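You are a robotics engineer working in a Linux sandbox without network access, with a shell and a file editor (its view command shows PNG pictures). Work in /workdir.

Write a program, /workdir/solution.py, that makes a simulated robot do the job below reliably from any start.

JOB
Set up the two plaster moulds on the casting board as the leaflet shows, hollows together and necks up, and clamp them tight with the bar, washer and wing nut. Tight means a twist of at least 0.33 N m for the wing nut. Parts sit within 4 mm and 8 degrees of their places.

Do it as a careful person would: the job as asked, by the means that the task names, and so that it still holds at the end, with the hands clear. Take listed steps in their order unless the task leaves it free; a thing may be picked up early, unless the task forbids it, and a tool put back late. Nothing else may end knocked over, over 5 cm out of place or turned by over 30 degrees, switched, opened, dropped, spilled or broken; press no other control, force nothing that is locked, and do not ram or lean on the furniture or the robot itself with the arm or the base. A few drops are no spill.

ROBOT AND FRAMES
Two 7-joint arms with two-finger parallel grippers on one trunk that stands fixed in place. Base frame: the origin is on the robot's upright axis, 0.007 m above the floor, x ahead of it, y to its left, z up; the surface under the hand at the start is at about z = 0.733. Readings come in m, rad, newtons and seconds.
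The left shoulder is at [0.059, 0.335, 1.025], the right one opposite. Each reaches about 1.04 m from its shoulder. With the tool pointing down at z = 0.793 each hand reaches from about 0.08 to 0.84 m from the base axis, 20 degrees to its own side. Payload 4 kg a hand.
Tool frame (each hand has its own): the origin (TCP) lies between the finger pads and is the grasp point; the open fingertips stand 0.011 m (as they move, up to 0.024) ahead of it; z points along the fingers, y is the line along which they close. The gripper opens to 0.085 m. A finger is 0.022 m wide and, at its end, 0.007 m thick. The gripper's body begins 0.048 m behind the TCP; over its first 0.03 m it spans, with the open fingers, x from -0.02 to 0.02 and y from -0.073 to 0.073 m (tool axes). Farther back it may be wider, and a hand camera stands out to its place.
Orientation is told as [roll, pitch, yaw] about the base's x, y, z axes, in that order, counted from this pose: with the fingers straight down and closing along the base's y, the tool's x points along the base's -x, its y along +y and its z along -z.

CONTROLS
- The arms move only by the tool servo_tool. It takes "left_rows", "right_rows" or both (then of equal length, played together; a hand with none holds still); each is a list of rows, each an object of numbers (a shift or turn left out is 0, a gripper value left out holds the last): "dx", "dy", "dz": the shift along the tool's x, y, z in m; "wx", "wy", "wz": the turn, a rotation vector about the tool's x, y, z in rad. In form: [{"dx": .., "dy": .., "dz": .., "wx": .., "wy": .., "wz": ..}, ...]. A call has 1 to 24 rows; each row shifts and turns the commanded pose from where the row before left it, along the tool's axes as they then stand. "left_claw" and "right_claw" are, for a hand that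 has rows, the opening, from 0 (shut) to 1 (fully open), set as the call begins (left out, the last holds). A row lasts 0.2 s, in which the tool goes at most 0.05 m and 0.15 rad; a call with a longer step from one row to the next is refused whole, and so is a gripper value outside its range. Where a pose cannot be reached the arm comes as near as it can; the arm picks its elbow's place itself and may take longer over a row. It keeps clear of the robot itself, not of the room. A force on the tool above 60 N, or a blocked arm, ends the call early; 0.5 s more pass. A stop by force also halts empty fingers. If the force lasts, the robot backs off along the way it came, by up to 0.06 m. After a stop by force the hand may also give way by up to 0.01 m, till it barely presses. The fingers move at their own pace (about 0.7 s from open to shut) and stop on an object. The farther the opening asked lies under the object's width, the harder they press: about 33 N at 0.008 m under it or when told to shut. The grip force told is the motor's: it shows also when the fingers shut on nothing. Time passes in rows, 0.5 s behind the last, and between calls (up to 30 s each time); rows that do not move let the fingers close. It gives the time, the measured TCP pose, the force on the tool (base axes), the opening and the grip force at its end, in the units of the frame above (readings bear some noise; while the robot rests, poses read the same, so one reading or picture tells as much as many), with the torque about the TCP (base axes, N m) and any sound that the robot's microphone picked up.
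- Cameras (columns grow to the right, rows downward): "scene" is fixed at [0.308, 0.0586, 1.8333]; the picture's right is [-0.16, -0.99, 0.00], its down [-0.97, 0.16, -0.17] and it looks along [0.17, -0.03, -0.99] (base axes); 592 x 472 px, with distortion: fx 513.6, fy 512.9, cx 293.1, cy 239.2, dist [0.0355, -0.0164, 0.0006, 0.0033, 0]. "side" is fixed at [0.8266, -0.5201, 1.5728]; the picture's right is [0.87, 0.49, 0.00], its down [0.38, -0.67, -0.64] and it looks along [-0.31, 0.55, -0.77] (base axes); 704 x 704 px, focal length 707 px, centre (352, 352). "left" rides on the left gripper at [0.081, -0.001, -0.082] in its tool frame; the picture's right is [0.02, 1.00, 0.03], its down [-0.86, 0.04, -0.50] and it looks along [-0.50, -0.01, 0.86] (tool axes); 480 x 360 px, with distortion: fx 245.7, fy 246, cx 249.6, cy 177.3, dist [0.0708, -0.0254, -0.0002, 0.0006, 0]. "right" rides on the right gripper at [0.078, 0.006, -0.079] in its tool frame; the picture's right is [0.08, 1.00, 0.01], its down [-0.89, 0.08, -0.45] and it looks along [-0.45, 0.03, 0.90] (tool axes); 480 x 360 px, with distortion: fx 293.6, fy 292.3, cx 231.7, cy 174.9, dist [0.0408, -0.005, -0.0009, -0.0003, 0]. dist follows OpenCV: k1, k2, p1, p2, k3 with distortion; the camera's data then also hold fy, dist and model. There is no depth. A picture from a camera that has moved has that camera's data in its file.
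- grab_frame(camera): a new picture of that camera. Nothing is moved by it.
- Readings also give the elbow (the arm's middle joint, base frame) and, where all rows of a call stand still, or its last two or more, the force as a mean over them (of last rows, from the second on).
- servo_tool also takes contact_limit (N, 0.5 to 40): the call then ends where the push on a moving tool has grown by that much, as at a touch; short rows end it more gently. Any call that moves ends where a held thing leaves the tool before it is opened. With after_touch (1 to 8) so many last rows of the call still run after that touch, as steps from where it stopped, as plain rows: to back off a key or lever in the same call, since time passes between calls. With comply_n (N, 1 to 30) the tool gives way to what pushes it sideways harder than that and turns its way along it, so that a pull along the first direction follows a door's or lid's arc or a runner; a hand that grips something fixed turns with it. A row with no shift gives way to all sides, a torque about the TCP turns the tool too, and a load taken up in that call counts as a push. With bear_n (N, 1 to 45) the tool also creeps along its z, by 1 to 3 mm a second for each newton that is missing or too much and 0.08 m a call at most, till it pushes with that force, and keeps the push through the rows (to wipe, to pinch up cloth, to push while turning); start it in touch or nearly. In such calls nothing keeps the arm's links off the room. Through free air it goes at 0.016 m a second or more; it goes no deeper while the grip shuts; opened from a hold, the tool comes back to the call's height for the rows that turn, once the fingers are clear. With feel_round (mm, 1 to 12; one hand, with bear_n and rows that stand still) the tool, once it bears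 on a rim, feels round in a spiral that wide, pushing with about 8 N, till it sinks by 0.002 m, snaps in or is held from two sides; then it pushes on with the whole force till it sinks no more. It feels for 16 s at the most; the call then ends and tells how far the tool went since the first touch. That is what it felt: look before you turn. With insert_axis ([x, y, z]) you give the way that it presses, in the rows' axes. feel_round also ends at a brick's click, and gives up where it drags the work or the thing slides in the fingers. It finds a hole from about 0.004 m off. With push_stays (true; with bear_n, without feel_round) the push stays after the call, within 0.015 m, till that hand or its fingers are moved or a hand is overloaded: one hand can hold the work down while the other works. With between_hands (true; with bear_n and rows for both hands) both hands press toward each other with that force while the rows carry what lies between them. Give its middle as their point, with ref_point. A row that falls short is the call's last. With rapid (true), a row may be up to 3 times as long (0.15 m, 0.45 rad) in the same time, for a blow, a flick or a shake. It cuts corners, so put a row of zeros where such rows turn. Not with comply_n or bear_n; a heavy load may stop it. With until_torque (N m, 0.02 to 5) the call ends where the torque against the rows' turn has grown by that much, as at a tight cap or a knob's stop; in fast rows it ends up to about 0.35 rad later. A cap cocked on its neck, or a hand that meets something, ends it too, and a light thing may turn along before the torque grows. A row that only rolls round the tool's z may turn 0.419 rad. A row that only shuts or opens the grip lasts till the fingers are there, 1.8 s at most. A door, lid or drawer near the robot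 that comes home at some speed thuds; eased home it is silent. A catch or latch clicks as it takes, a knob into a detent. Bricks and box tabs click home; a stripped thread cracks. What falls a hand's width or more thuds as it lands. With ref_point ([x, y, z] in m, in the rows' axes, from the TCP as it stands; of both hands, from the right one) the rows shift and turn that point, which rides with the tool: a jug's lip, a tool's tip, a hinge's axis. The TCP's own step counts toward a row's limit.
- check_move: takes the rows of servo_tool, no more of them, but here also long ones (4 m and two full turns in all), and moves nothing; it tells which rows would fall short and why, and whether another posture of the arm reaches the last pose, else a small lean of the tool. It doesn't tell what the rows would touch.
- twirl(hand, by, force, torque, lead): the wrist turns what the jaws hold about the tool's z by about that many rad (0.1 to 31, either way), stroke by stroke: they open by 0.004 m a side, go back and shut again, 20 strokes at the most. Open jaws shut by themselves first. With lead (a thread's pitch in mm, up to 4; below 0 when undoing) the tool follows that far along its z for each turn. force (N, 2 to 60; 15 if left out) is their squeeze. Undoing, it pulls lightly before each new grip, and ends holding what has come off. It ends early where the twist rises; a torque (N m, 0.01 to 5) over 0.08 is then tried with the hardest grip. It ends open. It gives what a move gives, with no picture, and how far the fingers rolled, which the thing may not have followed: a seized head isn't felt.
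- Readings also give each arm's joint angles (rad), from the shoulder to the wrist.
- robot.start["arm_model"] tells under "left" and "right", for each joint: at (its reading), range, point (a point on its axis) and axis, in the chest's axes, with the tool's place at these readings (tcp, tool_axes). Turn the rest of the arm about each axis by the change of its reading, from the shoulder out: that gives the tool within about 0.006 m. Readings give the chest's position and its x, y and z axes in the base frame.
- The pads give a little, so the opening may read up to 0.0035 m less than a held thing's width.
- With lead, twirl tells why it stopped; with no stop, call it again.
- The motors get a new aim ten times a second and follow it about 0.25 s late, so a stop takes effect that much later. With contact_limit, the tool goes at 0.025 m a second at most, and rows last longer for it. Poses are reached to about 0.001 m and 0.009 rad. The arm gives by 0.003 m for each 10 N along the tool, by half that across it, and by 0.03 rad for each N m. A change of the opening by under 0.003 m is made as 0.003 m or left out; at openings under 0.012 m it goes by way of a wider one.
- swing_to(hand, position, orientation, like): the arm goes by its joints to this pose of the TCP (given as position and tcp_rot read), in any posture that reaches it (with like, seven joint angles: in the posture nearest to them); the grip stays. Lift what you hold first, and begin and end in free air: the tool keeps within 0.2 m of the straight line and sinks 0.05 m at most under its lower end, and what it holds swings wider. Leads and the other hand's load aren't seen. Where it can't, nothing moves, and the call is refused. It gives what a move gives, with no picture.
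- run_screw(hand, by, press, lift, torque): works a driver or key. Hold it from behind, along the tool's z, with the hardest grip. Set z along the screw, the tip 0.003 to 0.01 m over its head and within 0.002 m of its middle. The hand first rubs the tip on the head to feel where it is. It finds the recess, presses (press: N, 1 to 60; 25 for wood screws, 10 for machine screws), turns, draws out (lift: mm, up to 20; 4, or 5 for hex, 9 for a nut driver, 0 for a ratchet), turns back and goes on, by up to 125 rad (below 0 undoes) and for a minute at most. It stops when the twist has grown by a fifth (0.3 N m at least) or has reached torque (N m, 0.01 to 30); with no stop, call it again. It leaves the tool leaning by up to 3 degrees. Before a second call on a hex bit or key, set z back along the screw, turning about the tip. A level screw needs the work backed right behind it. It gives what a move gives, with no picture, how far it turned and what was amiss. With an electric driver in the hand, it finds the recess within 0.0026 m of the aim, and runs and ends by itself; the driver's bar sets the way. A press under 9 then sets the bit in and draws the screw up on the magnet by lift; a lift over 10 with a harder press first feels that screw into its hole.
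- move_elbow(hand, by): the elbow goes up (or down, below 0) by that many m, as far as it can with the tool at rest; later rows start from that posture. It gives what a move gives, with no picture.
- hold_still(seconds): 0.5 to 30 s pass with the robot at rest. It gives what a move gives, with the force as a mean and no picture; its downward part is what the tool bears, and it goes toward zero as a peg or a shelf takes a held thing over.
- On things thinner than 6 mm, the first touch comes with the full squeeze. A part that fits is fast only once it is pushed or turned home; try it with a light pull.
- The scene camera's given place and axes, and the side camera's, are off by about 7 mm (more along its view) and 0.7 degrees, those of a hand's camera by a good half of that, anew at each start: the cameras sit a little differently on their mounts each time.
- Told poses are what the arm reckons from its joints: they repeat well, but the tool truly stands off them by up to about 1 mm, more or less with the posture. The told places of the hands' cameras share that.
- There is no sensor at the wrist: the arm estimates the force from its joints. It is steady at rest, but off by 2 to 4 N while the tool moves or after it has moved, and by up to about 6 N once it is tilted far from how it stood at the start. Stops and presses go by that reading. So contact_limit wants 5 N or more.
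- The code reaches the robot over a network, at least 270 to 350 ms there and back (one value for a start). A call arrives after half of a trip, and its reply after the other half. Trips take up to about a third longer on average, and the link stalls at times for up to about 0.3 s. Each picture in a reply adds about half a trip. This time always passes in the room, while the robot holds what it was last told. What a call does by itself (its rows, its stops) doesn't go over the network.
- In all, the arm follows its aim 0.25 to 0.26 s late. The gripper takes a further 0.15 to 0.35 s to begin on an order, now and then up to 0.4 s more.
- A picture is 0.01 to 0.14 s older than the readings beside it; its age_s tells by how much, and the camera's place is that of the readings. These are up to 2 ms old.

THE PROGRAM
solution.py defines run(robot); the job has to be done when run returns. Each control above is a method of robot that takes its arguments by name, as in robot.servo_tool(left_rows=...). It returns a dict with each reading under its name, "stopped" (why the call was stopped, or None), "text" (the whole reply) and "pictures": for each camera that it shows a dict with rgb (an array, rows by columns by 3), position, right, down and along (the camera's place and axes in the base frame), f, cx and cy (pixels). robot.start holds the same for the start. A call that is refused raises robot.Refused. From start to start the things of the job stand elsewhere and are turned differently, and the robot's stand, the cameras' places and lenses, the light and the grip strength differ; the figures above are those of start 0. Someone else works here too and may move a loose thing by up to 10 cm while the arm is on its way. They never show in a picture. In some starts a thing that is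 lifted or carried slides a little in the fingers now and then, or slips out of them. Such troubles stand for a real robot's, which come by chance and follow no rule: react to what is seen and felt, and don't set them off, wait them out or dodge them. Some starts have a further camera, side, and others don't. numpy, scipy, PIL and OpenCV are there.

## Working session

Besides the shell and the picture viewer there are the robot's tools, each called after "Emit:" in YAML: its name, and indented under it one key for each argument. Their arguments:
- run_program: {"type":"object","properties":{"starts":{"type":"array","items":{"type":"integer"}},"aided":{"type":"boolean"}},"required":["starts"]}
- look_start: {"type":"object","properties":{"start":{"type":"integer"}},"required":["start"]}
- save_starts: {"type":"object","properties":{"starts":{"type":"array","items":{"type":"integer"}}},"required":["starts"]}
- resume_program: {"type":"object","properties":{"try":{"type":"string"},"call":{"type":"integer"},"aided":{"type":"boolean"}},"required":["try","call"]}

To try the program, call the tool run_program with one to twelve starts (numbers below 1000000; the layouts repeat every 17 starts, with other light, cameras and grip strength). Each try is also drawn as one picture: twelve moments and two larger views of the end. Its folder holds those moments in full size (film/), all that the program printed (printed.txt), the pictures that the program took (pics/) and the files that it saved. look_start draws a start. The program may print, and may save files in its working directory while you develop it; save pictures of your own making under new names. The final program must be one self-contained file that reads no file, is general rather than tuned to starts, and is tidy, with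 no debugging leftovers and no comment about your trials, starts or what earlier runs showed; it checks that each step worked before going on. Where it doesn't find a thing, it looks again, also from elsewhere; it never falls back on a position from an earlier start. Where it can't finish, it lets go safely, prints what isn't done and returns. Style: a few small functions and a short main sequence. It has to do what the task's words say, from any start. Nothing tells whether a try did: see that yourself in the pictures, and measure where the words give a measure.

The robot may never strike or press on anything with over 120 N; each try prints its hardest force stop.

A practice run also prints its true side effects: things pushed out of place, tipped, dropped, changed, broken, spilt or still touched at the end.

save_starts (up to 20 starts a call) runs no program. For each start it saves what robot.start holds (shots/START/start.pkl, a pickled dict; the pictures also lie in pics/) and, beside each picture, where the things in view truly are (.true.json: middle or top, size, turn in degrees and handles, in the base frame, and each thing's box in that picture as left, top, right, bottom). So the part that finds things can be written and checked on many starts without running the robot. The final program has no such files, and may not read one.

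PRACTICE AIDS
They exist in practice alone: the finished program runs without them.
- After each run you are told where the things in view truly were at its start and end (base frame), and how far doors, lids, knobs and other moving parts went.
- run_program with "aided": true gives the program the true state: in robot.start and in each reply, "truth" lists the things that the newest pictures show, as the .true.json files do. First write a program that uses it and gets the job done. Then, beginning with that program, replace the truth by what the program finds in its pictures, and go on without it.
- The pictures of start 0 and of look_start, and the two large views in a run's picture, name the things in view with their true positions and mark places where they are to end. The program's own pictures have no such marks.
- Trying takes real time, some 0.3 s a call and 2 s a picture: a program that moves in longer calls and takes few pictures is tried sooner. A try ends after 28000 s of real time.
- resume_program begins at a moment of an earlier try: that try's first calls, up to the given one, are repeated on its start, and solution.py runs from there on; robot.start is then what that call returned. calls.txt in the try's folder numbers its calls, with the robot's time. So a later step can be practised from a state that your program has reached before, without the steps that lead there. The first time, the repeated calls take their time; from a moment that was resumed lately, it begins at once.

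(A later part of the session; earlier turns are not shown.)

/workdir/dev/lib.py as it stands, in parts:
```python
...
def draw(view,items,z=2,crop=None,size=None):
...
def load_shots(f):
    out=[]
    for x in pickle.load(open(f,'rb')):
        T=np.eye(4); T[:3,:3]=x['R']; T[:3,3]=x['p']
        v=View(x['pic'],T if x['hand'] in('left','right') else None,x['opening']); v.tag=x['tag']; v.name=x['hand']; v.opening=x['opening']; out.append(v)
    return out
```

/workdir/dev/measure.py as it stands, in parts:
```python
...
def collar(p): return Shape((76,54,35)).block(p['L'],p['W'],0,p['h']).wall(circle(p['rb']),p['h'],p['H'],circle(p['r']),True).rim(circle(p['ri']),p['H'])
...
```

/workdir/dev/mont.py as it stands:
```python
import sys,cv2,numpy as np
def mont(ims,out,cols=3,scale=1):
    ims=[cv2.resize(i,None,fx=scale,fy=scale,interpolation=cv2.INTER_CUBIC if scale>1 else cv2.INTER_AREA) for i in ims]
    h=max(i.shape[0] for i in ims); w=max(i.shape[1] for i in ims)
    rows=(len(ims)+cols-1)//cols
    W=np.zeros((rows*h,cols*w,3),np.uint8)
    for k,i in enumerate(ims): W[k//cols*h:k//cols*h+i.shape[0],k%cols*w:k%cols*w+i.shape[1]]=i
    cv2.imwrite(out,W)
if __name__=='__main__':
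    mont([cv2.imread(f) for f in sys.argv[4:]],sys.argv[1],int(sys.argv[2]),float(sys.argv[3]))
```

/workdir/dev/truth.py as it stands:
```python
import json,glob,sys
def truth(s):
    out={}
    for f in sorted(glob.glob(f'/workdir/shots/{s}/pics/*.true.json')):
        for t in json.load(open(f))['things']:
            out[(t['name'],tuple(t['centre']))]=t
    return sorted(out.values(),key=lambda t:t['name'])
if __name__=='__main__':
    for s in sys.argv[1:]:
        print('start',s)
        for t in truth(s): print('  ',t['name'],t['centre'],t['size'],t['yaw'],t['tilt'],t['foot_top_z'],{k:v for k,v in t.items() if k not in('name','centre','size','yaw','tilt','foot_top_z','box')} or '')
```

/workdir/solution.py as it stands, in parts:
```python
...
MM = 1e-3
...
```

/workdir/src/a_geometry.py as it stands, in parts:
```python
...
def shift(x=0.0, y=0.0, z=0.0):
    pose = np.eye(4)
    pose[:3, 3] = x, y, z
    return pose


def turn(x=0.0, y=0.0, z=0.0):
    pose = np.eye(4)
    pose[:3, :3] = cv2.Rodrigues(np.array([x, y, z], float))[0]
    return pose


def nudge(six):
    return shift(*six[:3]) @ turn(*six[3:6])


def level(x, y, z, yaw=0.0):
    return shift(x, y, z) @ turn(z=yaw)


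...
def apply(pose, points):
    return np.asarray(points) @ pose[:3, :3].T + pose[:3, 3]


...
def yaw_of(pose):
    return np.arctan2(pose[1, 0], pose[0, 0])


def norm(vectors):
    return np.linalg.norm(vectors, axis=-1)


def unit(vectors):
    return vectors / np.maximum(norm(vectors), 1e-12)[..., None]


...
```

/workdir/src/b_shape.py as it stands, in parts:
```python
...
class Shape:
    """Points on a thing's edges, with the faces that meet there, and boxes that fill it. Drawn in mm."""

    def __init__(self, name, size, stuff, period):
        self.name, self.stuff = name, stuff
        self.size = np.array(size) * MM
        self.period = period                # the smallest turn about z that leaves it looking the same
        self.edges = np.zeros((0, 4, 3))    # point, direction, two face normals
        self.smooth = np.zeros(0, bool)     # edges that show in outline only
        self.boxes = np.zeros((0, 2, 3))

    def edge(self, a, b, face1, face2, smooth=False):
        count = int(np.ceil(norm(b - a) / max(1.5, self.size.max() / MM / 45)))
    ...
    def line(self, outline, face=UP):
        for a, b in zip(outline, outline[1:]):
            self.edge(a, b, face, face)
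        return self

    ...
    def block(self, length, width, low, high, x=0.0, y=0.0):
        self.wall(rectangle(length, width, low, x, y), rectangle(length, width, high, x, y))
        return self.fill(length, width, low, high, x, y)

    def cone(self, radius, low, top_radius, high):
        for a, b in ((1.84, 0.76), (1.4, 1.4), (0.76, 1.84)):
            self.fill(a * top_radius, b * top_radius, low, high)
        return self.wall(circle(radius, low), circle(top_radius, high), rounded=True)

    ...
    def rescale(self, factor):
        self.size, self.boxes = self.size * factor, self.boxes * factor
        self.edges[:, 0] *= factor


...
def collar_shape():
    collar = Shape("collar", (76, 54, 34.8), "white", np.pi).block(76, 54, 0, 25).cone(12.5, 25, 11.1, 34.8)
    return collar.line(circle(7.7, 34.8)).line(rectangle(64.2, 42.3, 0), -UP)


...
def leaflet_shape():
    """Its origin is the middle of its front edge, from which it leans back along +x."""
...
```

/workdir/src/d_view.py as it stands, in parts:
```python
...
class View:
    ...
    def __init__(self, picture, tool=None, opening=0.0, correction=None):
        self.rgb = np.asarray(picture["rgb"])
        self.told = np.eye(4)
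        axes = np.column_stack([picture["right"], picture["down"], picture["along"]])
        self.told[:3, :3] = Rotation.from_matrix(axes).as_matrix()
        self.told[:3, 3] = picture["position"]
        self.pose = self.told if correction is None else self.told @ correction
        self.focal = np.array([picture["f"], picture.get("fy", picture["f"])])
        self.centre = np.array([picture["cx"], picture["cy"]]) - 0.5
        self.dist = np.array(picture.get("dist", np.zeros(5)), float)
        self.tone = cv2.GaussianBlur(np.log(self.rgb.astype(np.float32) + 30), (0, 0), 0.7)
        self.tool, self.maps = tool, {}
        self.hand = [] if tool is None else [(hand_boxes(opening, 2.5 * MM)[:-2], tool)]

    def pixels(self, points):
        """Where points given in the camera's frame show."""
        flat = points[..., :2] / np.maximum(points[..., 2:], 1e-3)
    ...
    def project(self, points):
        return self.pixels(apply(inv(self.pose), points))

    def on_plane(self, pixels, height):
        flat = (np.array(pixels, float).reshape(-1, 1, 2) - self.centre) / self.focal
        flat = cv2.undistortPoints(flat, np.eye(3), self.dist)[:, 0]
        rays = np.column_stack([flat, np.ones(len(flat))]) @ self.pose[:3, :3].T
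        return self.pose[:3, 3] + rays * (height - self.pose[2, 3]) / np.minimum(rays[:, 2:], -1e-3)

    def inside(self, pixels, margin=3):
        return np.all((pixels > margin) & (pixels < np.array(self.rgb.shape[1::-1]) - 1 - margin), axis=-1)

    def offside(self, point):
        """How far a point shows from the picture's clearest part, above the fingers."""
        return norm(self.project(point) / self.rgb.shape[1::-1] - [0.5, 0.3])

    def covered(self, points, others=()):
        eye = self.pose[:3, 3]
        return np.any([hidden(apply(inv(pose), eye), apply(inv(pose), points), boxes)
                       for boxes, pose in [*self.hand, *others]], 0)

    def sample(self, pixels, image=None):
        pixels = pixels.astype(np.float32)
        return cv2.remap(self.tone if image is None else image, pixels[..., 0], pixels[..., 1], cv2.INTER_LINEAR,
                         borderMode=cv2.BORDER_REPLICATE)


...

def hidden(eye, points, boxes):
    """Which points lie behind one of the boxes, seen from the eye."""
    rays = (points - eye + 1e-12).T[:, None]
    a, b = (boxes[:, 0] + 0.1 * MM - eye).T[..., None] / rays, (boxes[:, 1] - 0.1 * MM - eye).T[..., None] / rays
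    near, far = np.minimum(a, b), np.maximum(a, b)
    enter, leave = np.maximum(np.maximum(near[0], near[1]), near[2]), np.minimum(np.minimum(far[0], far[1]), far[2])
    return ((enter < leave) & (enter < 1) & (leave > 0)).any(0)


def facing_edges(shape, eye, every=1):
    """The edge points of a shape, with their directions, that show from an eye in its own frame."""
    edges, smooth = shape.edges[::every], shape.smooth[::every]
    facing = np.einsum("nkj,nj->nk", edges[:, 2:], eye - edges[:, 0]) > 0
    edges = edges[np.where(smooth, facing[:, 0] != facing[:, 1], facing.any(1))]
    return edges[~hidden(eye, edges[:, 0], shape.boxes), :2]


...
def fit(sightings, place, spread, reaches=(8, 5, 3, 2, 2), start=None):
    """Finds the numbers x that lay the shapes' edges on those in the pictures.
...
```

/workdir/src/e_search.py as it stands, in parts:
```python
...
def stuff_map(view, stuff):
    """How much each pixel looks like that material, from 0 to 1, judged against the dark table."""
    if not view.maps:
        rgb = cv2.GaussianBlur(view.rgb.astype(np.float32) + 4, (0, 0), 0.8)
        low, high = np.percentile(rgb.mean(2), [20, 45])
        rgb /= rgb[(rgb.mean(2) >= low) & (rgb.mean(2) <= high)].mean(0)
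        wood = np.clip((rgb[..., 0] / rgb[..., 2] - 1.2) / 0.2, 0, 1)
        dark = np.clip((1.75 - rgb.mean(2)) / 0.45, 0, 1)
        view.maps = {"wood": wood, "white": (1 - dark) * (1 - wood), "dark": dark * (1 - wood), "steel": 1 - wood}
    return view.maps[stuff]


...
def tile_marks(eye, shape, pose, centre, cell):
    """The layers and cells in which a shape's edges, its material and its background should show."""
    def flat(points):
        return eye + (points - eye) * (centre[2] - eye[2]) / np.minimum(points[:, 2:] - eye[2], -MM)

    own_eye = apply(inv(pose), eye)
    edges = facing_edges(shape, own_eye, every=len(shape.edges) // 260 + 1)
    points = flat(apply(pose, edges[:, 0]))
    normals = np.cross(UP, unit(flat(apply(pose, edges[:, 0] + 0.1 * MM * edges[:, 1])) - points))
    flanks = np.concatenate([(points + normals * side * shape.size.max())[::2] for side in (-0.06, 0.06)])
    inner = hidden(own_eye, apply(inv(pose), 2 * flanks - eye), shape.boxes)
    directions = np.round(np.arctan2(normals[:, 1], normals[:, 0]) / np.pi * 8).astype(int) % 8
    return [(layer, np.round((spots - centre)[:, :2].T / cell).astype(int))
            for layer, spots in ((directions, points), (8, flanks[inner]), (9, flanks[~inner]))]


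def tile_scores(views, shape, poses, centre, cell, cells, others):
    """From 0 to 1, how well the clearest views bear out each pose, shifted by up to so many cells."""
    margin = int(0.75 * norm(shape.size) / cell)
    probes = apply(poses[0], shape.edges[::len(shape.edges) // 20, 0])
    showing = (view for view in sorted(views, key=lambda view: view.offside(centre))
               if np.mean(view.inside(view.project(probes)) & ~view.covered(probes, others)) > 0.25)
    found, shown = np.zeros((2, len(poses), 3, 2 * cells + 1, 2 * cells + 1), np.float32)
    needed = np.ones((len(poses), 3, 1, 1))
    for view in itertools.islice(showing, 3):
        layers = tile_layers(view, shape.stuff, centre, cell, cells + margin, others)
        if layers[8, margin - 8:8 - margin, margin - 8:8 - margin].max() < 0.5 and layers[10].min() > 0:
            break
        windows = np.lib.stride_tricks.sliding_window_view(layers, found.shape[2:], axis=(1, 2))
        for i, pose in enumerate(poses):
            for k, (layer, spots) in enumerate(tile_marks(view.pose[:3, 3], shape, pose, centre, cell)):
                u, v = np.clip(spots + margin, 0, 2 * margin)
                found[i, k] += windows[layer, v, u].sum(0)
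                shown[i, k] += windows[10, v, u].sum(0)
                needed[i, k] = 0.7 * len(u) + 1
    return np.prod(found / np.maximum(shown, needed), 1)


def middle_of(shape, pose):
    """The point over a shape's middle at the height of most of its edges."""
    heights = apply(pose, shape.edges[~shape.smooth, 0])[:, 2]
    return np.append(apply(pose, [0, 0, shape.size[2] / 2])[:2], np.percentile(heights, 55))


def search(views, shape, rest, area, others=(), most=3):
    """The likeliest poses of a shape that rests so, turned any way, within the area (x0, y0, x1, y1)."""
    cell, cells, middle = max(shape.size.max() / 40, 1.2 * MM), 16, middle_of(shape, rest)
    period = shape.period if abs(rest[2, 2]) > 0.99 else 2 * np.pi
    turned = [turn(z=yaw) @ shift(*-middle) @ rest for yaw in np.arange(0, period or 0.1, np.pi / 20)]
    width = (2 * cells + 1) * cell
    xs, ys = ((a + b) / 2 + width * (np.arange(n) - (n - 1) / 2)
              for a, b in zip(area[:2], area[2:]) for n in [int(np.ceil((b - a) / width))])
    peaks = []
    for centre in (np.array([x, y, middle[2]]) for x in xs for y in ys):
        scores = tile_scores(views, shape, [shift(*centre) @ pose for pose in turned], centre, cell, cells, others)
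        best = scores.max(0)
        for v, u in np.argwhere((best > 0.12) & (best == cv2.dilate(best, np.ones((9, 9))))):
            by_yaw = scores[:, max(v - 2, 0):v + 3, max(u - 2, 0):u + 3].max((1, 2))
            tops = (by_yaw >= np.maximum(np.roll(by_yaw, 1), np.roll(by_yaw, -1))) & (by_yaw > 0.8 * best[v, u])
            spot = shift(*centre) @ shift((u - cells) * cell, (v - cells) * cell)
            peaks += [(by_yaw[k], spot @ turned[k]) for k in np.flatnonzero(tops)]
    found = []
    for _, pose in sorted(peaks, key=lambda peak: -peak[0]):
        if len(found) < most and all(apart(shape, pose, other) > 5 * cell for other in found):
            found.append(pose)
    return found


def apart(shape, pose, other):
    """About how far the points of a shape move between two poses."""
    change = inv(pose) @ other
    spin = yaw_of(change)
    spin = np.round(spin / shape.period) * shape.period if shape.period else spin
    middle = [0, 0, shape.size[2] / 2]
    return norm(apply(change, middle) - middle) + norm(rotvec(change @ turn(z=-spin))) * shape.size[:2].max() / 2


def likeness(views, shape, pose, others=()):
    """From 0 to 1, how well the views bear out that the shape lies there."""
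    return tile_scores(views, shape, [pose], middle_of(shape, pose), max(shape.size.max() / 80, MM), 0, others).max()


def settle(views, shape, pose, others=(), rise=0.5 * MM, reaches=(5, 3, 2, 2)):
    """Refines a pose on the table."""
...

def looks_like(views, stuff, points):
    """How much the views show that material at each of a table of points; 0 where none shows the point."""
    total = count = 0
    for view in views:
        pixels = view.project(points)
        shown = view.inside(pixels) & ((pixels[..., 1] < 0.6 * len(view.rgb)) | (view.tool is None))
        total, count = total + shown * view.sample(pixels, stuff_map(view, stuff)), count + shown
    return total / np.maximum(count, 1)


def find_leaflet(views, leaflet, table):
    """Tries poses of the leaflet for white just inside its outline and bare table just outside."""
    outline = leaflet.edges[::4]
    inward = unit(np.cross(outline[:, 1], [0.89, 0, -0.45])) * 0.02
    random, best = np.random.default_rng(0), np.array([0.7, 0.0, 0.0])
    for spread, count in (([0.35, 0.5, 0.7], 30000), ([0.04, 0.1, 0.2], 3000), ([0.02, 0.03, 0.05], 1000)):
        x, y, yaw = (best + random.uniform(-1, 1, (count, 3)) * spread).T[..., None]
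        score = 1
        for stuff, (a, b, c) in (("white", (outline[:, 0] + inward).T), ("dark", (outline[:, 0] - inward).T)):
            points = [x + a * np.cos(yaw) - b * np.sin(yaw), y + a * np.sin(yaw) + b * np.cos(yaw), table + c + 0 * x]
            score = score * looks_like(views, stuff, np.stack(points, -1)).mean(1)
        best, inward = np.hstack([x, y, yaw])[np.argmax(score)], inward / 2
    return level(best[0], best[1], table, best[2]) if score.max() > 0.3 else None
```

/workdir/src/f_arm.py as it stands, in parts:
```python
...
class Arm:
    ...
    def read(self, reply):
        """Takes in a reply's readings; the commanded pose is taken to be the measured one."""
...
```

View /tmp/a.png

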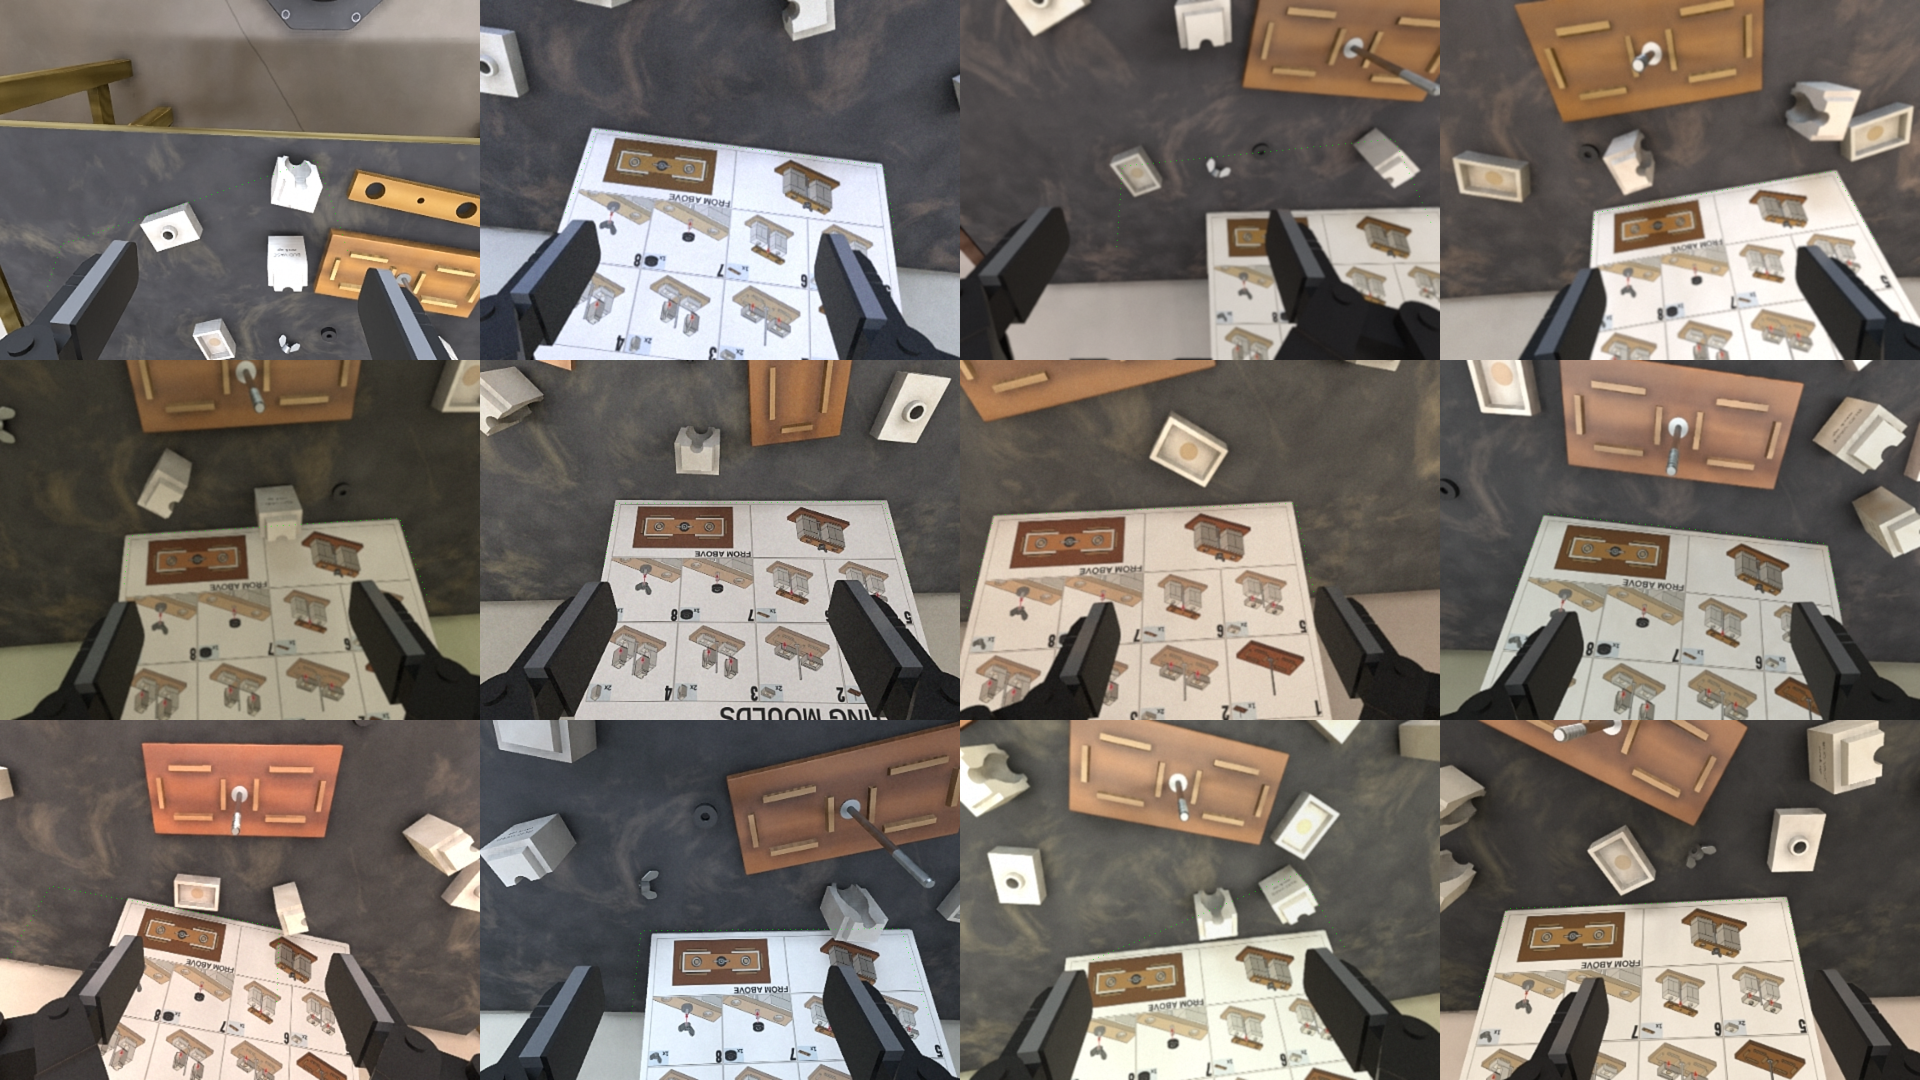

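```bash
cd /workdir && python3 - <<'E'
p='src/e_search.py'; s=open(p).read()
a=s.index('def looks_like')
s=s[:a]+'''def bareness(views, points):
    """How far the views show bare table at each of an array of points, from -1 to 1; 0 where none shows it."""
    total = count = 0
    for view in views:
        pixels = view.project(points)
        shown = view.inside(pixels) * view.sample(pixels / 8, view.free)
        total, count = total + shown * (2 * view.sample(pixels, stuff_map(view, "dark")) - 1), count + shown
    return total / np.maximum(count, 1)


def find_leaflet(views, leaflet, table):
    """Tries poses of the leaflet for bare table just outside its outline and none inside."""
    outline = leaflet.edges[::5]
    inward = unit(np.cross(outline[:, 1], [0.89, 0, -0.45]))
    random, best = np.random.default_rng(0), np.array([0.7, 0.0, 0.0])
    for spread, count, gap in (([0.35, 0.5, 0.7], 20000, 0.04), ([0.05, 0.12, 0.2], 4000, 0.015),
                               ([0.02, 0.03, 0.05], 2000, 0.005)):
        x, y, yaw = (best + random.uniform(-1, 1, (count, 3)) * spread).T[..., None]
        score = 0
        for weight, depth in ((0.4, -gap), (-0.3, gap), (-0.3, 0.08)):
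            a, b, c = (outline[:, 0] + depth * inward).T
            points = [x + a * np.cos(yaw) - b * np.sin(yaw), y + a * np.sin(yaw) + b * np.cos(yaw), table + c + 0 * x]
            score = score + weight * bareness(views, np.stack(points, -1)).mean(1)
        best = np.hstack([x, y, yaw])[np.argmax(score)]
    print(score.max())
    return level(best[0], best[1], table, best[2]) if score.max() > 0.4 else None


'''
open(p,'w').write(s)
p='src/d_view.py'; s=open(p).read()
s=s.replace('''2.5 * MM)[:-2], tool)]
''','''2.5 * MM)[:-2], tool)]
        coarse = np.mgrid[:self.rgb.shape[1]:8, :self.rgb.shape[0]:8].T
        self.free = np.float32(~self.covered(self.pose[:3, 3] + self.rays(coarse))).reshape(coarse.shape[:2])
''')
s=s.replace('''    def on_plane(self, pixels, height):
''','''    def rays(self, pixels):
''').replace('''        rays = np.column_stack([flat, np.ones(len(flat))]) @ self.pose[:3, :3].T
        return self.pose[:3, 3] + rays * (height - self.pose[2, 3]) / np.minimum(rays[:, 2:], -1e-3)
''','''        return np.column_stack([flat, np.ones(len(flat))]) @ self.pose[:3, :3].T
''')
open(p,'w').write(s)
E
cd dev; python3 t_board.py | grep -v err | paste - -
```

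```text
0.8266985	    leaf [] [1.02 2.44] 1.9 0.6 1.6
0.82925093	    leaf [] [-1.31 -5.49] 1.8 0.5 1.6
0.87345016	    leaf [] [ 3.29 -0.98] 2.0 0.6 1.5
0.8456138	    leaf [] [3.47 0.86] 2.1 0.6 1.6
0.7795005	    leaf [] [ 2.61 -0.4 ] 1.9 0.6 1.6
0.84577763	    leaf [] [ 4.4  -2.48] 1.9 0.5 1.7
0.9205549	    leaf [] [ 1.01 -2.47] 2.2 0.6 1.7
0.8547685	    leaf [] [0.44 2.13] 2.2 0.6 1.7
0.80320525	    leaf [] [ 3.93 -0.88] 2.2 0.6 1.7
0.866704	    leaf [] [0.54 1.79] 2.1 0.5 1.7
0.6896106	    leaf [] [ 3.21 -2.62] 2.2 0.7 1.7
0.8759718	    leaf [] [ 0.51 -2.47] 2.0 0.6 1.5
```

```bash
cd /workdir && sed -i '/^    print(score.max())/d' src/e_search.py && cd dev && cat > t_parts.py <<'E'
from lib import *
NAMES={'foot':'mould foot','half':'mould half','collar':'mould collar','bar':'clamp bar','washer':'thrust washer','nut':'wing nut'}
def setup(f):
    s=int(f.split('start')[1].split('/')[0]); V=load_shots(f); x,P,LP=pickle.load(open(f'cal_{s}.pkl','rb'))
    for v in V: v.pose=v.told@nudge(x[5:11] if v.name=='left' else x[11:17])
    SH={k:globals()[k+'_shape']() for k in ['board',*NAMES]}
    for h in SH.values(): h.rescale(1+x[4])
    T={}
    for sh in pickle.load(open(f,'rb'))[:8]:
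        for t in sh['truth']: T[(t['name'],round(t['centre'][0]*100),round(t['centre'][1]*100))]=t
    return s,V,P,LP,SH,list(T.values())
def rest_of(shape,z):
    R=turn(y=np.radians(115)) if shape.name=='nut' else np.eye(4)
    return shift(z=z-apply(R,shape.edges[:,0])[:,2].min())@R
if __name__=='__main__':
  for f in sorted(glob.glob('/workdir/runs/00[67]*/shots.pkl')):
    if len(sys.argv)>1 and f.split('start')[1].split('/')[0] not in sys.argv[1:]: continue
    s,V,P,LP,SH,T=setup(f); SV=[v for v in V if v.tag=='survey']+[v for v in V if v.tag=='calib'][:3]
    others=[(SH['board'].boxes,P),(leaflet_shape().boxes,LP)]; out=f'{s}:'
    for k in NAMES:
        t0=time.time(); sh=SH[k]; tt=[t for t in T if t['name']==NAMES[k]]
        c=search(SV,sh,rest_of(sh,P[2,3]),(.15,-.62,.85,.62),others,most={'half':14,'foot':6,'collar':6}.get(k,4)); res=[]
        for p in c:
            vs=sorted(SV,key=lambda v:v.offside(p[:3,3]))[:4]
            p=settle(vs,sh,p,others); res.append((likeness(SV,sh,p,others),p))
        good={};bad=[0]
        for L,p in res:
            m=apply(p,[0,0,sh.size[2]/2]); ok=False
            for i,t in enumerate(tt):
                per=sh.period or 1e-3; dy=yaw_of(p)-np.radians(t['yaw'])
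                if k=='nut': dy-=np.pi/2; per=2*np.pi
                if norm(m[:2]-t['centre'][:2])<.006 and abs((dy+per/2)%per-per/2)<.15: good[i]=max(L,good.get(i,0)); ok=True
            if not ok: bad.append(L)
        out+=f' {k} {len(good)}/{len(tt)} {min(good.values(),default=0):.2f}>{max(bad):.2f} ({time.time()-t0:.0f}s)'
    print(out,flush=True)
E
time python3 t_parts.py 1 8
```

```text
1: foot 2/2 0.83>0.58 (43s) half 4/4 0.65>0.54 (44s) collar 2/2 0.61>0.63 (49s) bar 1/1 0.77>0.25 (7s) washer 1/1 0.61>0.25 (33s) nut 1/1 0.68>0.38 (70s)
8: foot 2/2 0.71>0.48 (34s) half 4/4 0.67>0.57 (34s) collar 2/2 0.54>0.61 (30s) bar 1/1 0.76>0.35 (6s) washer 1/1 0.64>0.37 (28s) nut 1/1 0.67>0.38 (57s)
real	7m17.412s
user	6m45.364s
sys	0m29.919s
```

```bash
cd /workdir && python3 - <<'E'
p='src/d_view.py'; s=open(p).read()
a=s.index('def hidden'); b=s.index('def facing_edges')
s=s[:a]+'''def hidden(eye, points, boxes):
    """Which points lie behind one of the boxes, seen from the eye."""
    def behind(points, boxes):
        rays = (points - eye + 1e-12).T[:, None]
        a, b = (boxes[:, 0] + 0.1 * MM - eye).T[..., None] / rays, (boxes[:, 1] - 0.1 * MM - eye).T[..., None] / rays
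        enter, leave = np.minimum(a, b).max(0), np.maximum(a, b).min(0)
        return ((enter < leave) & (enter < 1) & (leave > 0)).any(0)

    result = behind(points, np.array([[boxes[:, 0].min(0), boxes[:, 1].max(0)]]))
    result[result] = behind(points[result], boxes)
    return result


'''+s[b:]
s=s.replace("result[result] = behind(points[result], boxes)","result[result.copy()] = behind(points[result], boxes)")
open(p,'w').write(s)

p='src/b_shape.py'; s=open(p).read()
s=s.replace('''        self.boxes = np.zeros((0, 2, 3))
''','''        self.boxes = np.zeros((0, 2, 3))
        self.pits = np.array(pits, float).reshape(-1, 3) * MM      # mouths of holes that look dark from above
''').replace("def __init__(self, name, size, stuff, period):","def __init__(self, name, size, stuff, period, pits=()):")
s=s.replace('''self.size, self.boxes = self.size * factor, self.boxes * factor''','''self.size, self.boxes, self.pits = self.size * factor, self.boxes * factor, self.pits * factor''')
s=s.replace('''"white", np.pi).block(76, 54, 0, 25).cone(12.5, 25, 11.1, 34.8)
''','''"white", np.pi, pits=[0, 0, 34.8])
    collar.block(76, 54, 0, 25).cone(12.5, 25, 11.1, 34.8)
''')
open(p,'w').write(s)

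p='src/e_search.py'; s=open(p).read()
s=s.replace('''        view.maps = {"wood": wood, "white": (1 - dark) * (1 - wood), "dark": dark * (1 - wood), "steel": 1 - wood}
''','''        contrast = cv2.morphologyEx(view.tone.mean(2), cv2.MORPH_GRADIENT, np.ones((3, 3)))
        view.maps = {"wood": wood, "white": (1 - dark) * (1 - wood), "dark": dark * (1 - wood), "steel": 1 - wood,
                     "busy": np.clip(contrast / 0.2, 0, 1) ** 2}
''')
s=s.replace('''    return [(layer, np.round((spots - centre)[:, :2].T / cell).astype(int))
            for layer, spots in ((directions, points), (8, flanks[inner]), (9, flanks[~inner]))]
''','''    pits = (9, flat(apply(pose, shape.pits))) if len(shape.pits) and pose[2, 2] > 0.9 else (10, points[::8])
    return [(layer, np.round((spots - centre)[:, :2].T / cell).astype(int))
            for layer, spots in ((directions, points), (8, flanks[inner]), (9, flanks[~inner]), pits)]
''')
s=s.replace("len(poses), 3,","len(poses), 4,").replace("0.7 * len(u) + 1","0.7 * len(u) + 0.1")
s=s.replace('''        if layers[8, margin - 8:8 - margin, margin - 8:8 - margin].max() < 0.5 and layers[10].min() > 0:
            break
''','')
a=s.index('def search'); b=s.index('def apart')
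s=s[:a]+'''def looks_like(views, stuff, points):
    """How far the views show that material at an array of points, from -1 to 1; 0 where none shows the point."""
    total = count = 0
    for view in views:
        pixels = view.project(points)
        shown = view.inside(pixels) * view.sample(pixels / 8, view.free)
        total, count = total + shown * (2 * view.sample(pixels, stuff_map(view, stuff)) - 1), count + shown
    return total / np.maximum(count, 1)


def likely_spots(views, shape, height, others, most):
    """The places, clear of the other things, that look most like the shape's material."""
    cell = 4 * MM
    grid = np.mgrid[0.12:0.95:cell, -0.72:0.72:cell, height:height + MM].T[0]
    small = shape.stuff in ("dark", "steel")
    likely = looks_like(views, "busy" if small else shape.stuff, grid)
    likely = np.float32(likely + (likely != 0)) / 2
    for boxes, pose in others:
        outline = (apply(pose, corners(boxes))[:, :2] - grid[0, 0, :2]) / cell
        cv2.fillConvexPoly(likely, cv2.convexHull(np.round(outline).astype(np.int32)), 1.0 if small else 0.0)
    width = shape.size[:2].min() / 3 / cell
    likely = cv2.GaussianBlur(likely, (0, 0), width) - small * 1.5 * cv2.GaussianBlur(likely, (0, 0), 2.5 * width)
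    peaks = (likely == cv2.dilate(likely, np.ones((int(6 * width) | 1,) * 2))) & (likely > (0.02 if small else 0.4))
    return grid[peaks][np.argsort(-likely[peaks])[:most]]


def search(views, shape, rest, spot, others=()):
    """The likeliest poses near a spot of a shape that rests so, turned any way."""
    cell, cells, middle = max(shape.size.max() / 40, 1.2 * MM), 12, middle_of(shape, rest)
    period = shape.period if abs(rest[2, 2]) > 0.99 else 2 * np.pi
    centre = np.append(spot[:2], middle[2])
    poses = [level(*centre, yaw) @ shift(*-middle) @ rest for yaw in np.arange(0, period or 0.1, np.pi / 20)]
    scores = tile_scores(views, shape, poses, centre, cell, cells, others)
    by_yaw = scores.max((1, 2))
    tops = (by_yaw >= np.maximum(np.roll(by_yaw, 1), np.roll(by_yaw, -1))) & (by_yaw > max(0.85 * by_yaw.max(), 0.15))
    return [shift(*(np.array(cv2.minMaxLoc(scores[k])[3]) - cells) * cell) @ poses[k]
            for k in sorted(np.flatnonzero(tops), key=lambda k: -by_yaw[k])[:4]]


def corners(boxes):
    return np.concatenate([np.where(pick, boxes[:, 0], boxes[:, 1]) for pick in itertools.product((0, 1), repeat=3)])


'''+s[b:]
a=s.index('def bareness'); b=s.index('def find_leaflet')
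s=s[:a]+s[b:]
s=s.replace('bareness(views, np','looks_like(views, "dark", np')
open(p,'w').write(s)
p='dev/t_parts.py'; s=open(p).read()
s=s.replace("c=search(SV,sh,rest_of(sh,P[2,3]),(.15,-.62,.85,.62),others,most={'half':14,'foot':6,'collar':6}.get(k,4)); res=[]",
"""sp=likely_spots(SV,sh,P[2,3]+min(sh.size[2]/2,.02),others,16); rank=[int(np.argmin(norm(sp[:,:2]-t['centre'][:2]))) for t in tt]; off=max(norm(sp[:,:2]-t['centre'][:2]).min() for t in tt)
        c=[p for q in sp for p in search(SV,sh,rest_of(sh,P[2,3]),q,others)]; res=[]""")
s=s.replace("({time.time()-t0:.0f}s)","(r{max(rank)}/{len(sp)} o{off*1000:.0f} {time.time()-t0:.0f}s)")
open(p,'w').write(s)
E
cd dev; export OMP_NUM_THREADS=1 OPENBLAS_NUM_THREADS=1; time python3 t_parts.py
```

```text
1: foot 0/2 0.00>0.00 (r15/16 o1075 1s) half 0/4 0.00>0.00 (r15/16 o900 1s) collar 0/2 0.00>0.00 (r13/16 o961 1s) bar 1/1 0.77>0.30 (r1/10 o13 2s) washer 1/1 0.61>0.19 (r0/16 o7 1s) nut 0/1 0.00>0.35 (r3/16 o80 3s)
15: foot 2/2 0.63>0.55 (r8/16 o3 4s) half 0/4 0.00>0.00 (r3/16 o854 1s) collar 2/2 0.50>0.00 (r12/16 o10 1s) bar 1/1 0.72>0.42 (r0/10 o17 2s) washer 1/1 0.52>0.25 (r0/16 o4 1s) nut 1/1 0.50>0.34 (r10/16 o1 4s)
18: foot 0/2 0.00>0.00 (r9/16 o1066 1s) half 0/4 0.00>0.00 (r15/16 o887 1s) collar 0/2 0.00>0.00 (r9/16 o1004 1s) bar 1/1 0.78>0.35 (r1/9 o17 1s) washer 1/1 0.67>0.23 (r1/16 o7 1s) nut 0/1 0.00>0.28 (r3/16 o523 2s)
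27: foot 0/2 0.00>0.00 (r10/16 o1092 1s) half 0/4 0.00>0.00 (r15/16 o960 2s) collar 0/2 0.00>0.00 (r9/16 o995 1s) bar 1/1 0.74>0.28 (r1/10 o11 2s) washer 1/1 0.45>0.49 (r1/16 o7 1s) nut 1/1 0.65>0.41 (r2/16 o4 2s)
3: foot 2/2 0.84>0.56 (r6/16 o5 4s) half 4/4 0.69>0.56 (r14/16 o23 4s) collar 2/2 0.64>0.00 (r10/16 o8 1s) bar 1/1 0.68>0.39 (r0/10 o8 2s) washer 1/1 0.56>0.35 (r0/16 o5 1s) nut 0/1 0.00>0.50 (r7/16 o179 2s)
5: foot 0/2 0.00>0.00 (r15/16 o1019 1s) half 0/4 0.00>0.00 (r15/16 o900 1s) collar 0/2 0.00>0.00 (r3/16 o1000 1s) bar 1/1 0.73>0.36 (r0/9 o8 1s) washer 1/1 0.79>0.48 (r0/16 o7 1s) nut 1/1 0.62>0.50 (r12/16 o5 2s)
11: foot 2/2 0.71>0.52 (r14/16 o8 2s) half 0/4 0.00>0.21 (r15/16 o180 2s) collar 2/2 0.61>0.00 (r12/16 o4 1s) bar 1/1 0.77>0.38 (r0/9 o8 2s) washer 1/1 0.64>0.41 (r1/16 o1 1s) nut 1/1 0.71>0.34 (r12/16 o5 2s)
16: foot 0/2 0.00>0.00 (r15/16 o610 1s) half 0/4 0.00>0.00 (r15/16 o1047 1s) collar 0/2 0.00>0.00 (r13/16 o398 1s) bar 1/1 0.76>0.29 (r1/10 o5 1s) washer 1/1 0.60>0.33 (r0/16 o5 1s) nut 1/1 0.69>0.45 (r1/16 o1 2s)
23: foot 2/2 0.78>0.57 (r10/16 o6 4s) half 4/4 0.69>0.62 (r15/16 o7 5s) collar 2/2 0.65>0.14 (r10/16 o8 2s) bar 1/1 0.78>0.33 (r1/5 o11 1s) washer 1/1 0.50>0.33 (r2/16 o1 1s) nut 1/1 0.71>0.29 (r4/16 o6 4s)
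31: foot 2/2 0.72>0.58 (r6/16 o8 3s) half 3/4 0.71>0.62 (r12/16 o38 4s) collar 2/2 0.71>0.00 (r7/16 o7 1s) bar 1/1 0.77>0.30 (r0/11 o21 2s) washer 0/1 0.00>0.31 (r0/16 o120 1s) nut 0/1 0.00>0.42 (r1/16 o316 2s)
8: foot 2/2 0.71>0.48 (r6/16 o5 3s) half 0/4 0.00>0.00 (r15/16 o1083 2s) collar 2/2 0.54>0.00 (r9/16 o4 2s) bar 1/1 0.76>0.35 (r2/7 o10 1s) washer 1/1 0.64>0.33 (r1/16 o3 0s) nut 1/1 0.67>0.36 (r9/16 o5 2s)
9: foot 0/2 0.00>0.00 (r15/16 o715 1s) half 0/4 0.00>0.00 (r15/16 o1108 1s) collar 0/2 0.00>0.00 (r15/16 o974 1s) bar 1/1 0.77>0.37 (r0/12 o1 2s) washer 1/1 0.79>0.34 (r1/16 o4 1s) nut 1/1 0.74>0.31 (r8/16 o11 3s)
real	2m5.122s
user	2m4.550s
sys	0m0.373s
```

```bash
cd /workdir/dev && cat > /tmp/v4.py <<'E'
import sys; sys.path.insert(0,'/workdir/dev')
from t_parts import *
def finger_shape(tip=11,th=7,w=22,half=42.5):
    f=Shape("fingers",(22,100,38),"dark",np.pi)
    for s in(-1,1): f.block(w,th,tip-37.5,tip,y=s*(half+th/2))
    return f
ims=[]
for f in ['/workdir/runs/007_start8/shots.pkl','/workdir/runs/006_start27/shots.pkl']:
    s,V,P,LP,SH,T=setup(f)
    for v in [v for v in V if v.tag=='calib'][::3]:
        im=draw(v,[(finger_shape(),v.tool)],z=4)[850:1440,200:1750]; ims.append((255*(im/255.)**.6).astype(np.uint8)); print(v.opening)
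        v.hand=[(np.ones((1,2,3)),np.eye(4))]
        im=draw(v,[(finger_shape(),v.tool)],z=4)[850:1440,200:1750]; ims[-1]=(255*(im/255.)**.6).astype(np.uint8)
mont(ims[:3],'/tmp/a.png',1,1)
E
python3 /tmp/v4.py
```

```text
0.0853
0.0853
0.0853
0.0853
```

View /tmp/a.png

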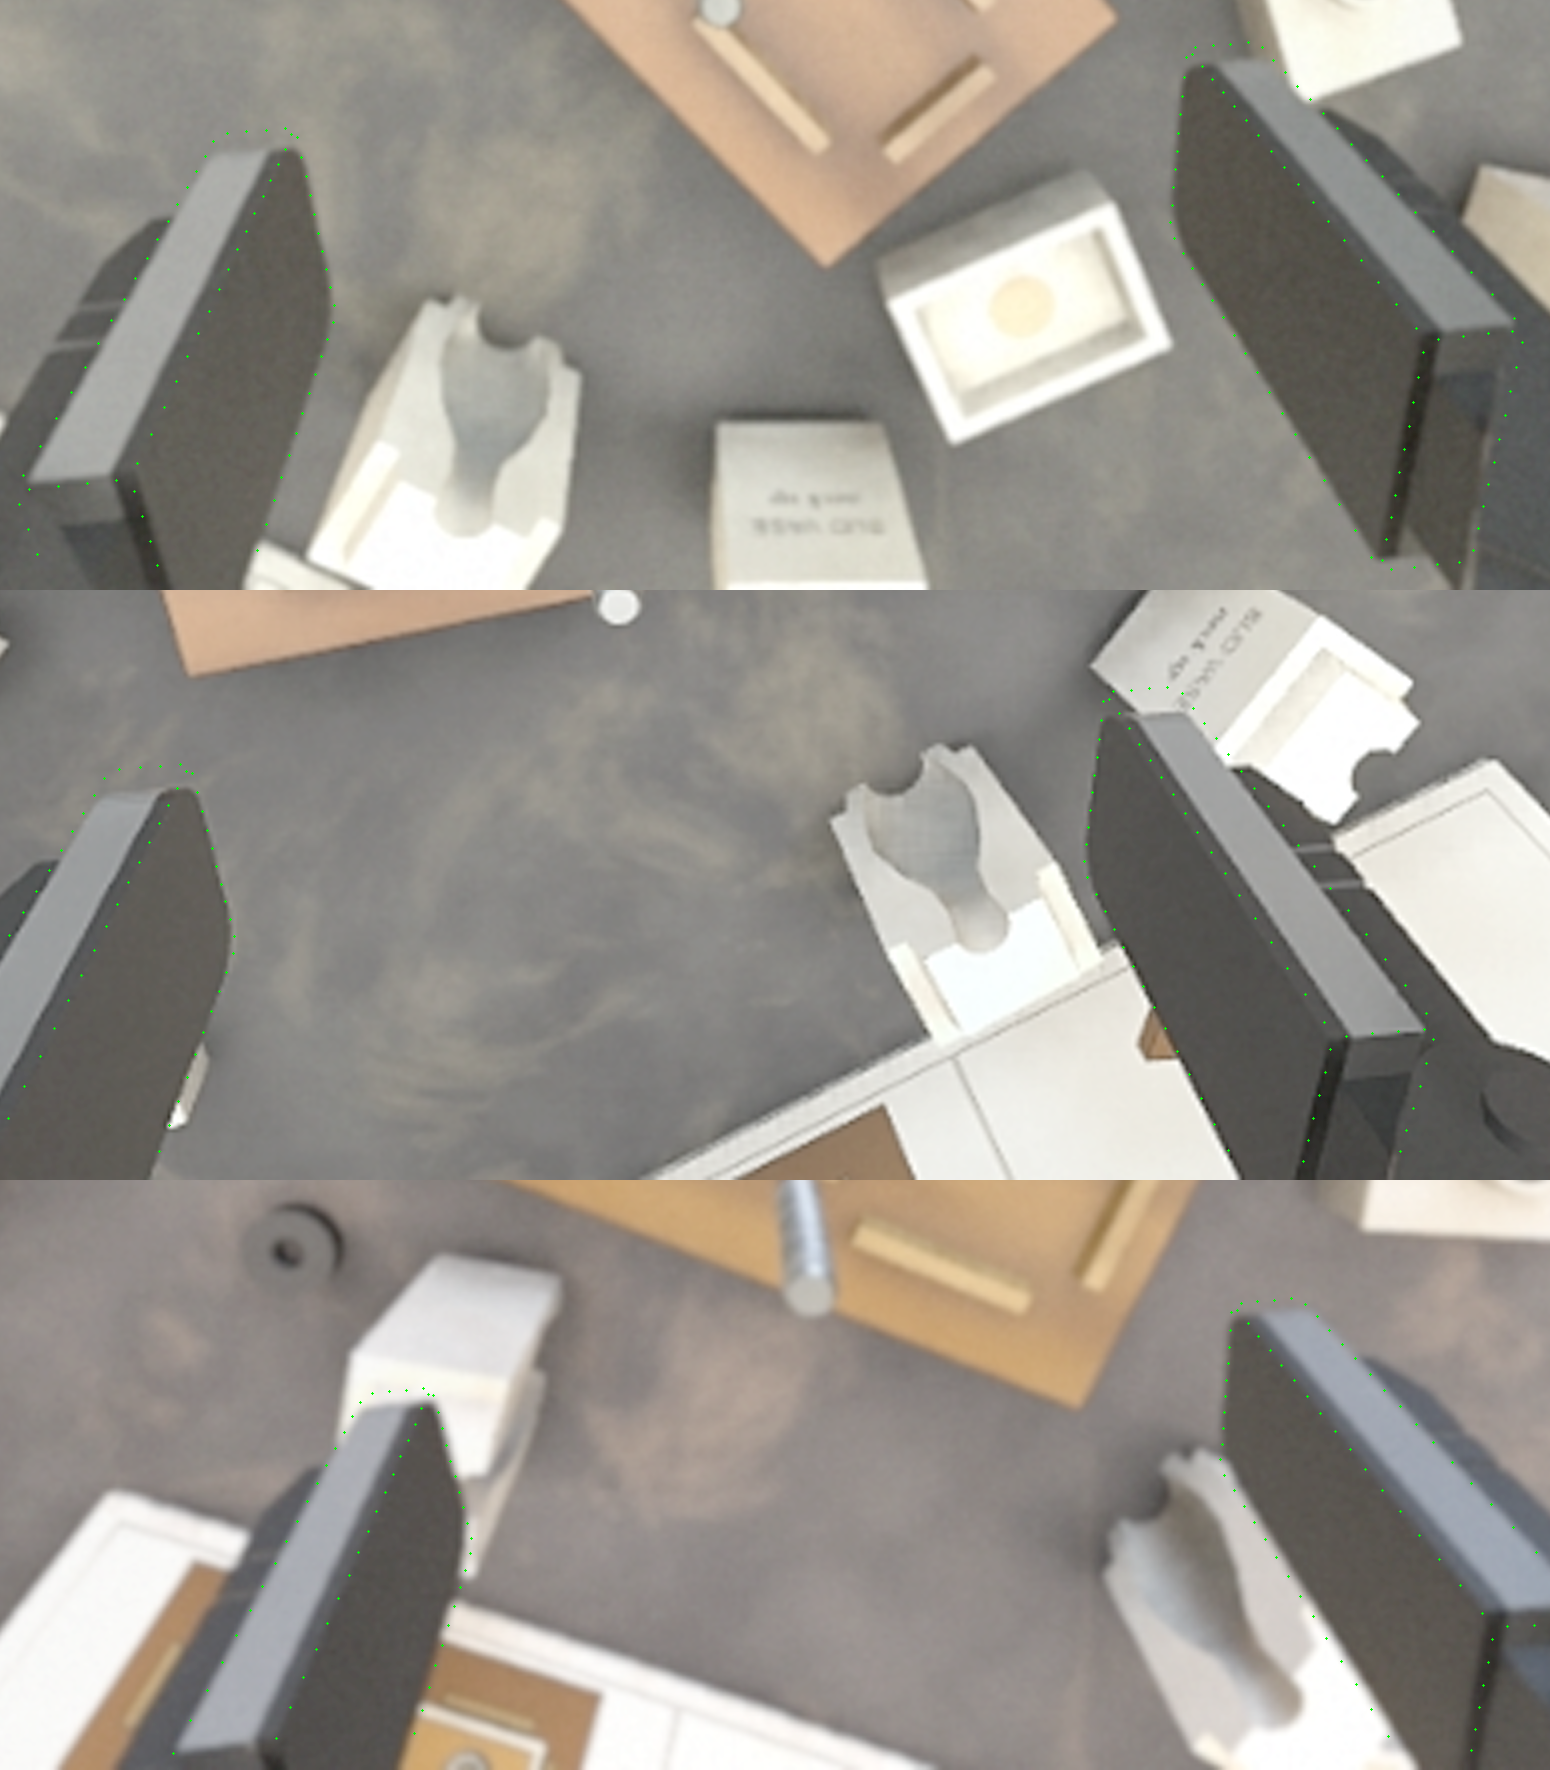

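```bash
cd /workdir/dev && cat > /tmp/v5.py <<'E'
import sys; sys.path.insert(0,'/workdir/dev')
from t_parts import *
def seg(a,b,face):
    f=Shape("f",(22,30,38),"dark",np.pi); f.line(np.array([a,b],float),np.array(face,float)); return f
M=dict(far=-11.,tip=11.,pad=44.,out=50.,back=-26.,half=42.6,near=11.)
def lines(M,s):
    h=M['half']*s
    return [seg([M['far'],h,-24],[M['far'],h,7],[0,-s,0]),seg([-8,h,M['tip']],[8,h,M['tip']],[0,-s,0]),seg([M['near'],M['pad']*s,-24],[M['near'],M['pad']*s,7],[1,0,0]),
      seg([M['near'],M['out']*s,-24],[M['near'],M['out']*s,7],[1,0,0]),seg([M['near'],44.5*s,M['back']],[M['near'],49.5*s,M['back']],[1,0,0])]
data=[]
for f in sorted(glob.glob('/workdir/runs/00[67]*/shots.pkl')):
    s,V,P,LP,SH,T=setup(f)
    for hand in('left','right'):
        vs=[v for v in V if v.name==hand and v.tag in('calib','survey')]
        for v in vs: v.hand=[(np.ones((1,2,3)),np.eye(4))]
        sights=[(v,l,()) for v in vs for sd in(-1,1) for l in lines(M,sd)]
        def place(x):
            return [v.tool@shift(*(np.array(d)*MM)) for v in vs for sd in(-1,1) for d in([x[0],x[5]*sd+x[7],0],[0,x[5]*sd+x[7],x[1]],[x[6],x[2]*sd+x[7],0],[x[6],x[3]*sd+x[7],0],[x[6],0,x[4]])]
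        x,q=fit(sights,place,[1,1,1,1,1,.01,.01,1],(5,3,2,2,2)); data.append(x); print(s,hand[0],x,'%.2f'%np.mean(q))
print(np.median(data,0),np.mean(data,0),np.std(data,0))
E
python3 /tmp/v5.py
```

```text
Traceback (most recent call last):
  File "/tmp/v5.py", line 19, in <module>
    x,q=fit(sights,place,[1,1,1,1,1,.01,.01,1],(5,3,2,2,2)); data.append(x); print(s,hand[0],x,'%.2f'%np.mean(q))
        ~~~^^^^^^^^^^^^^^^^^^^^^^^^^^^^^^^^^^^^^^^^^^^^^^^^
  File "<string>", line 341, in fit
  File "<string>", line 314, in match_edges
  File "<string>", line 296, in visible_edges
  File "<string>", line 291, in facing_edges
  File "<string>", line 281, in hidden
ValueError: zero-size array to reduction operation minimum which has no identity
```

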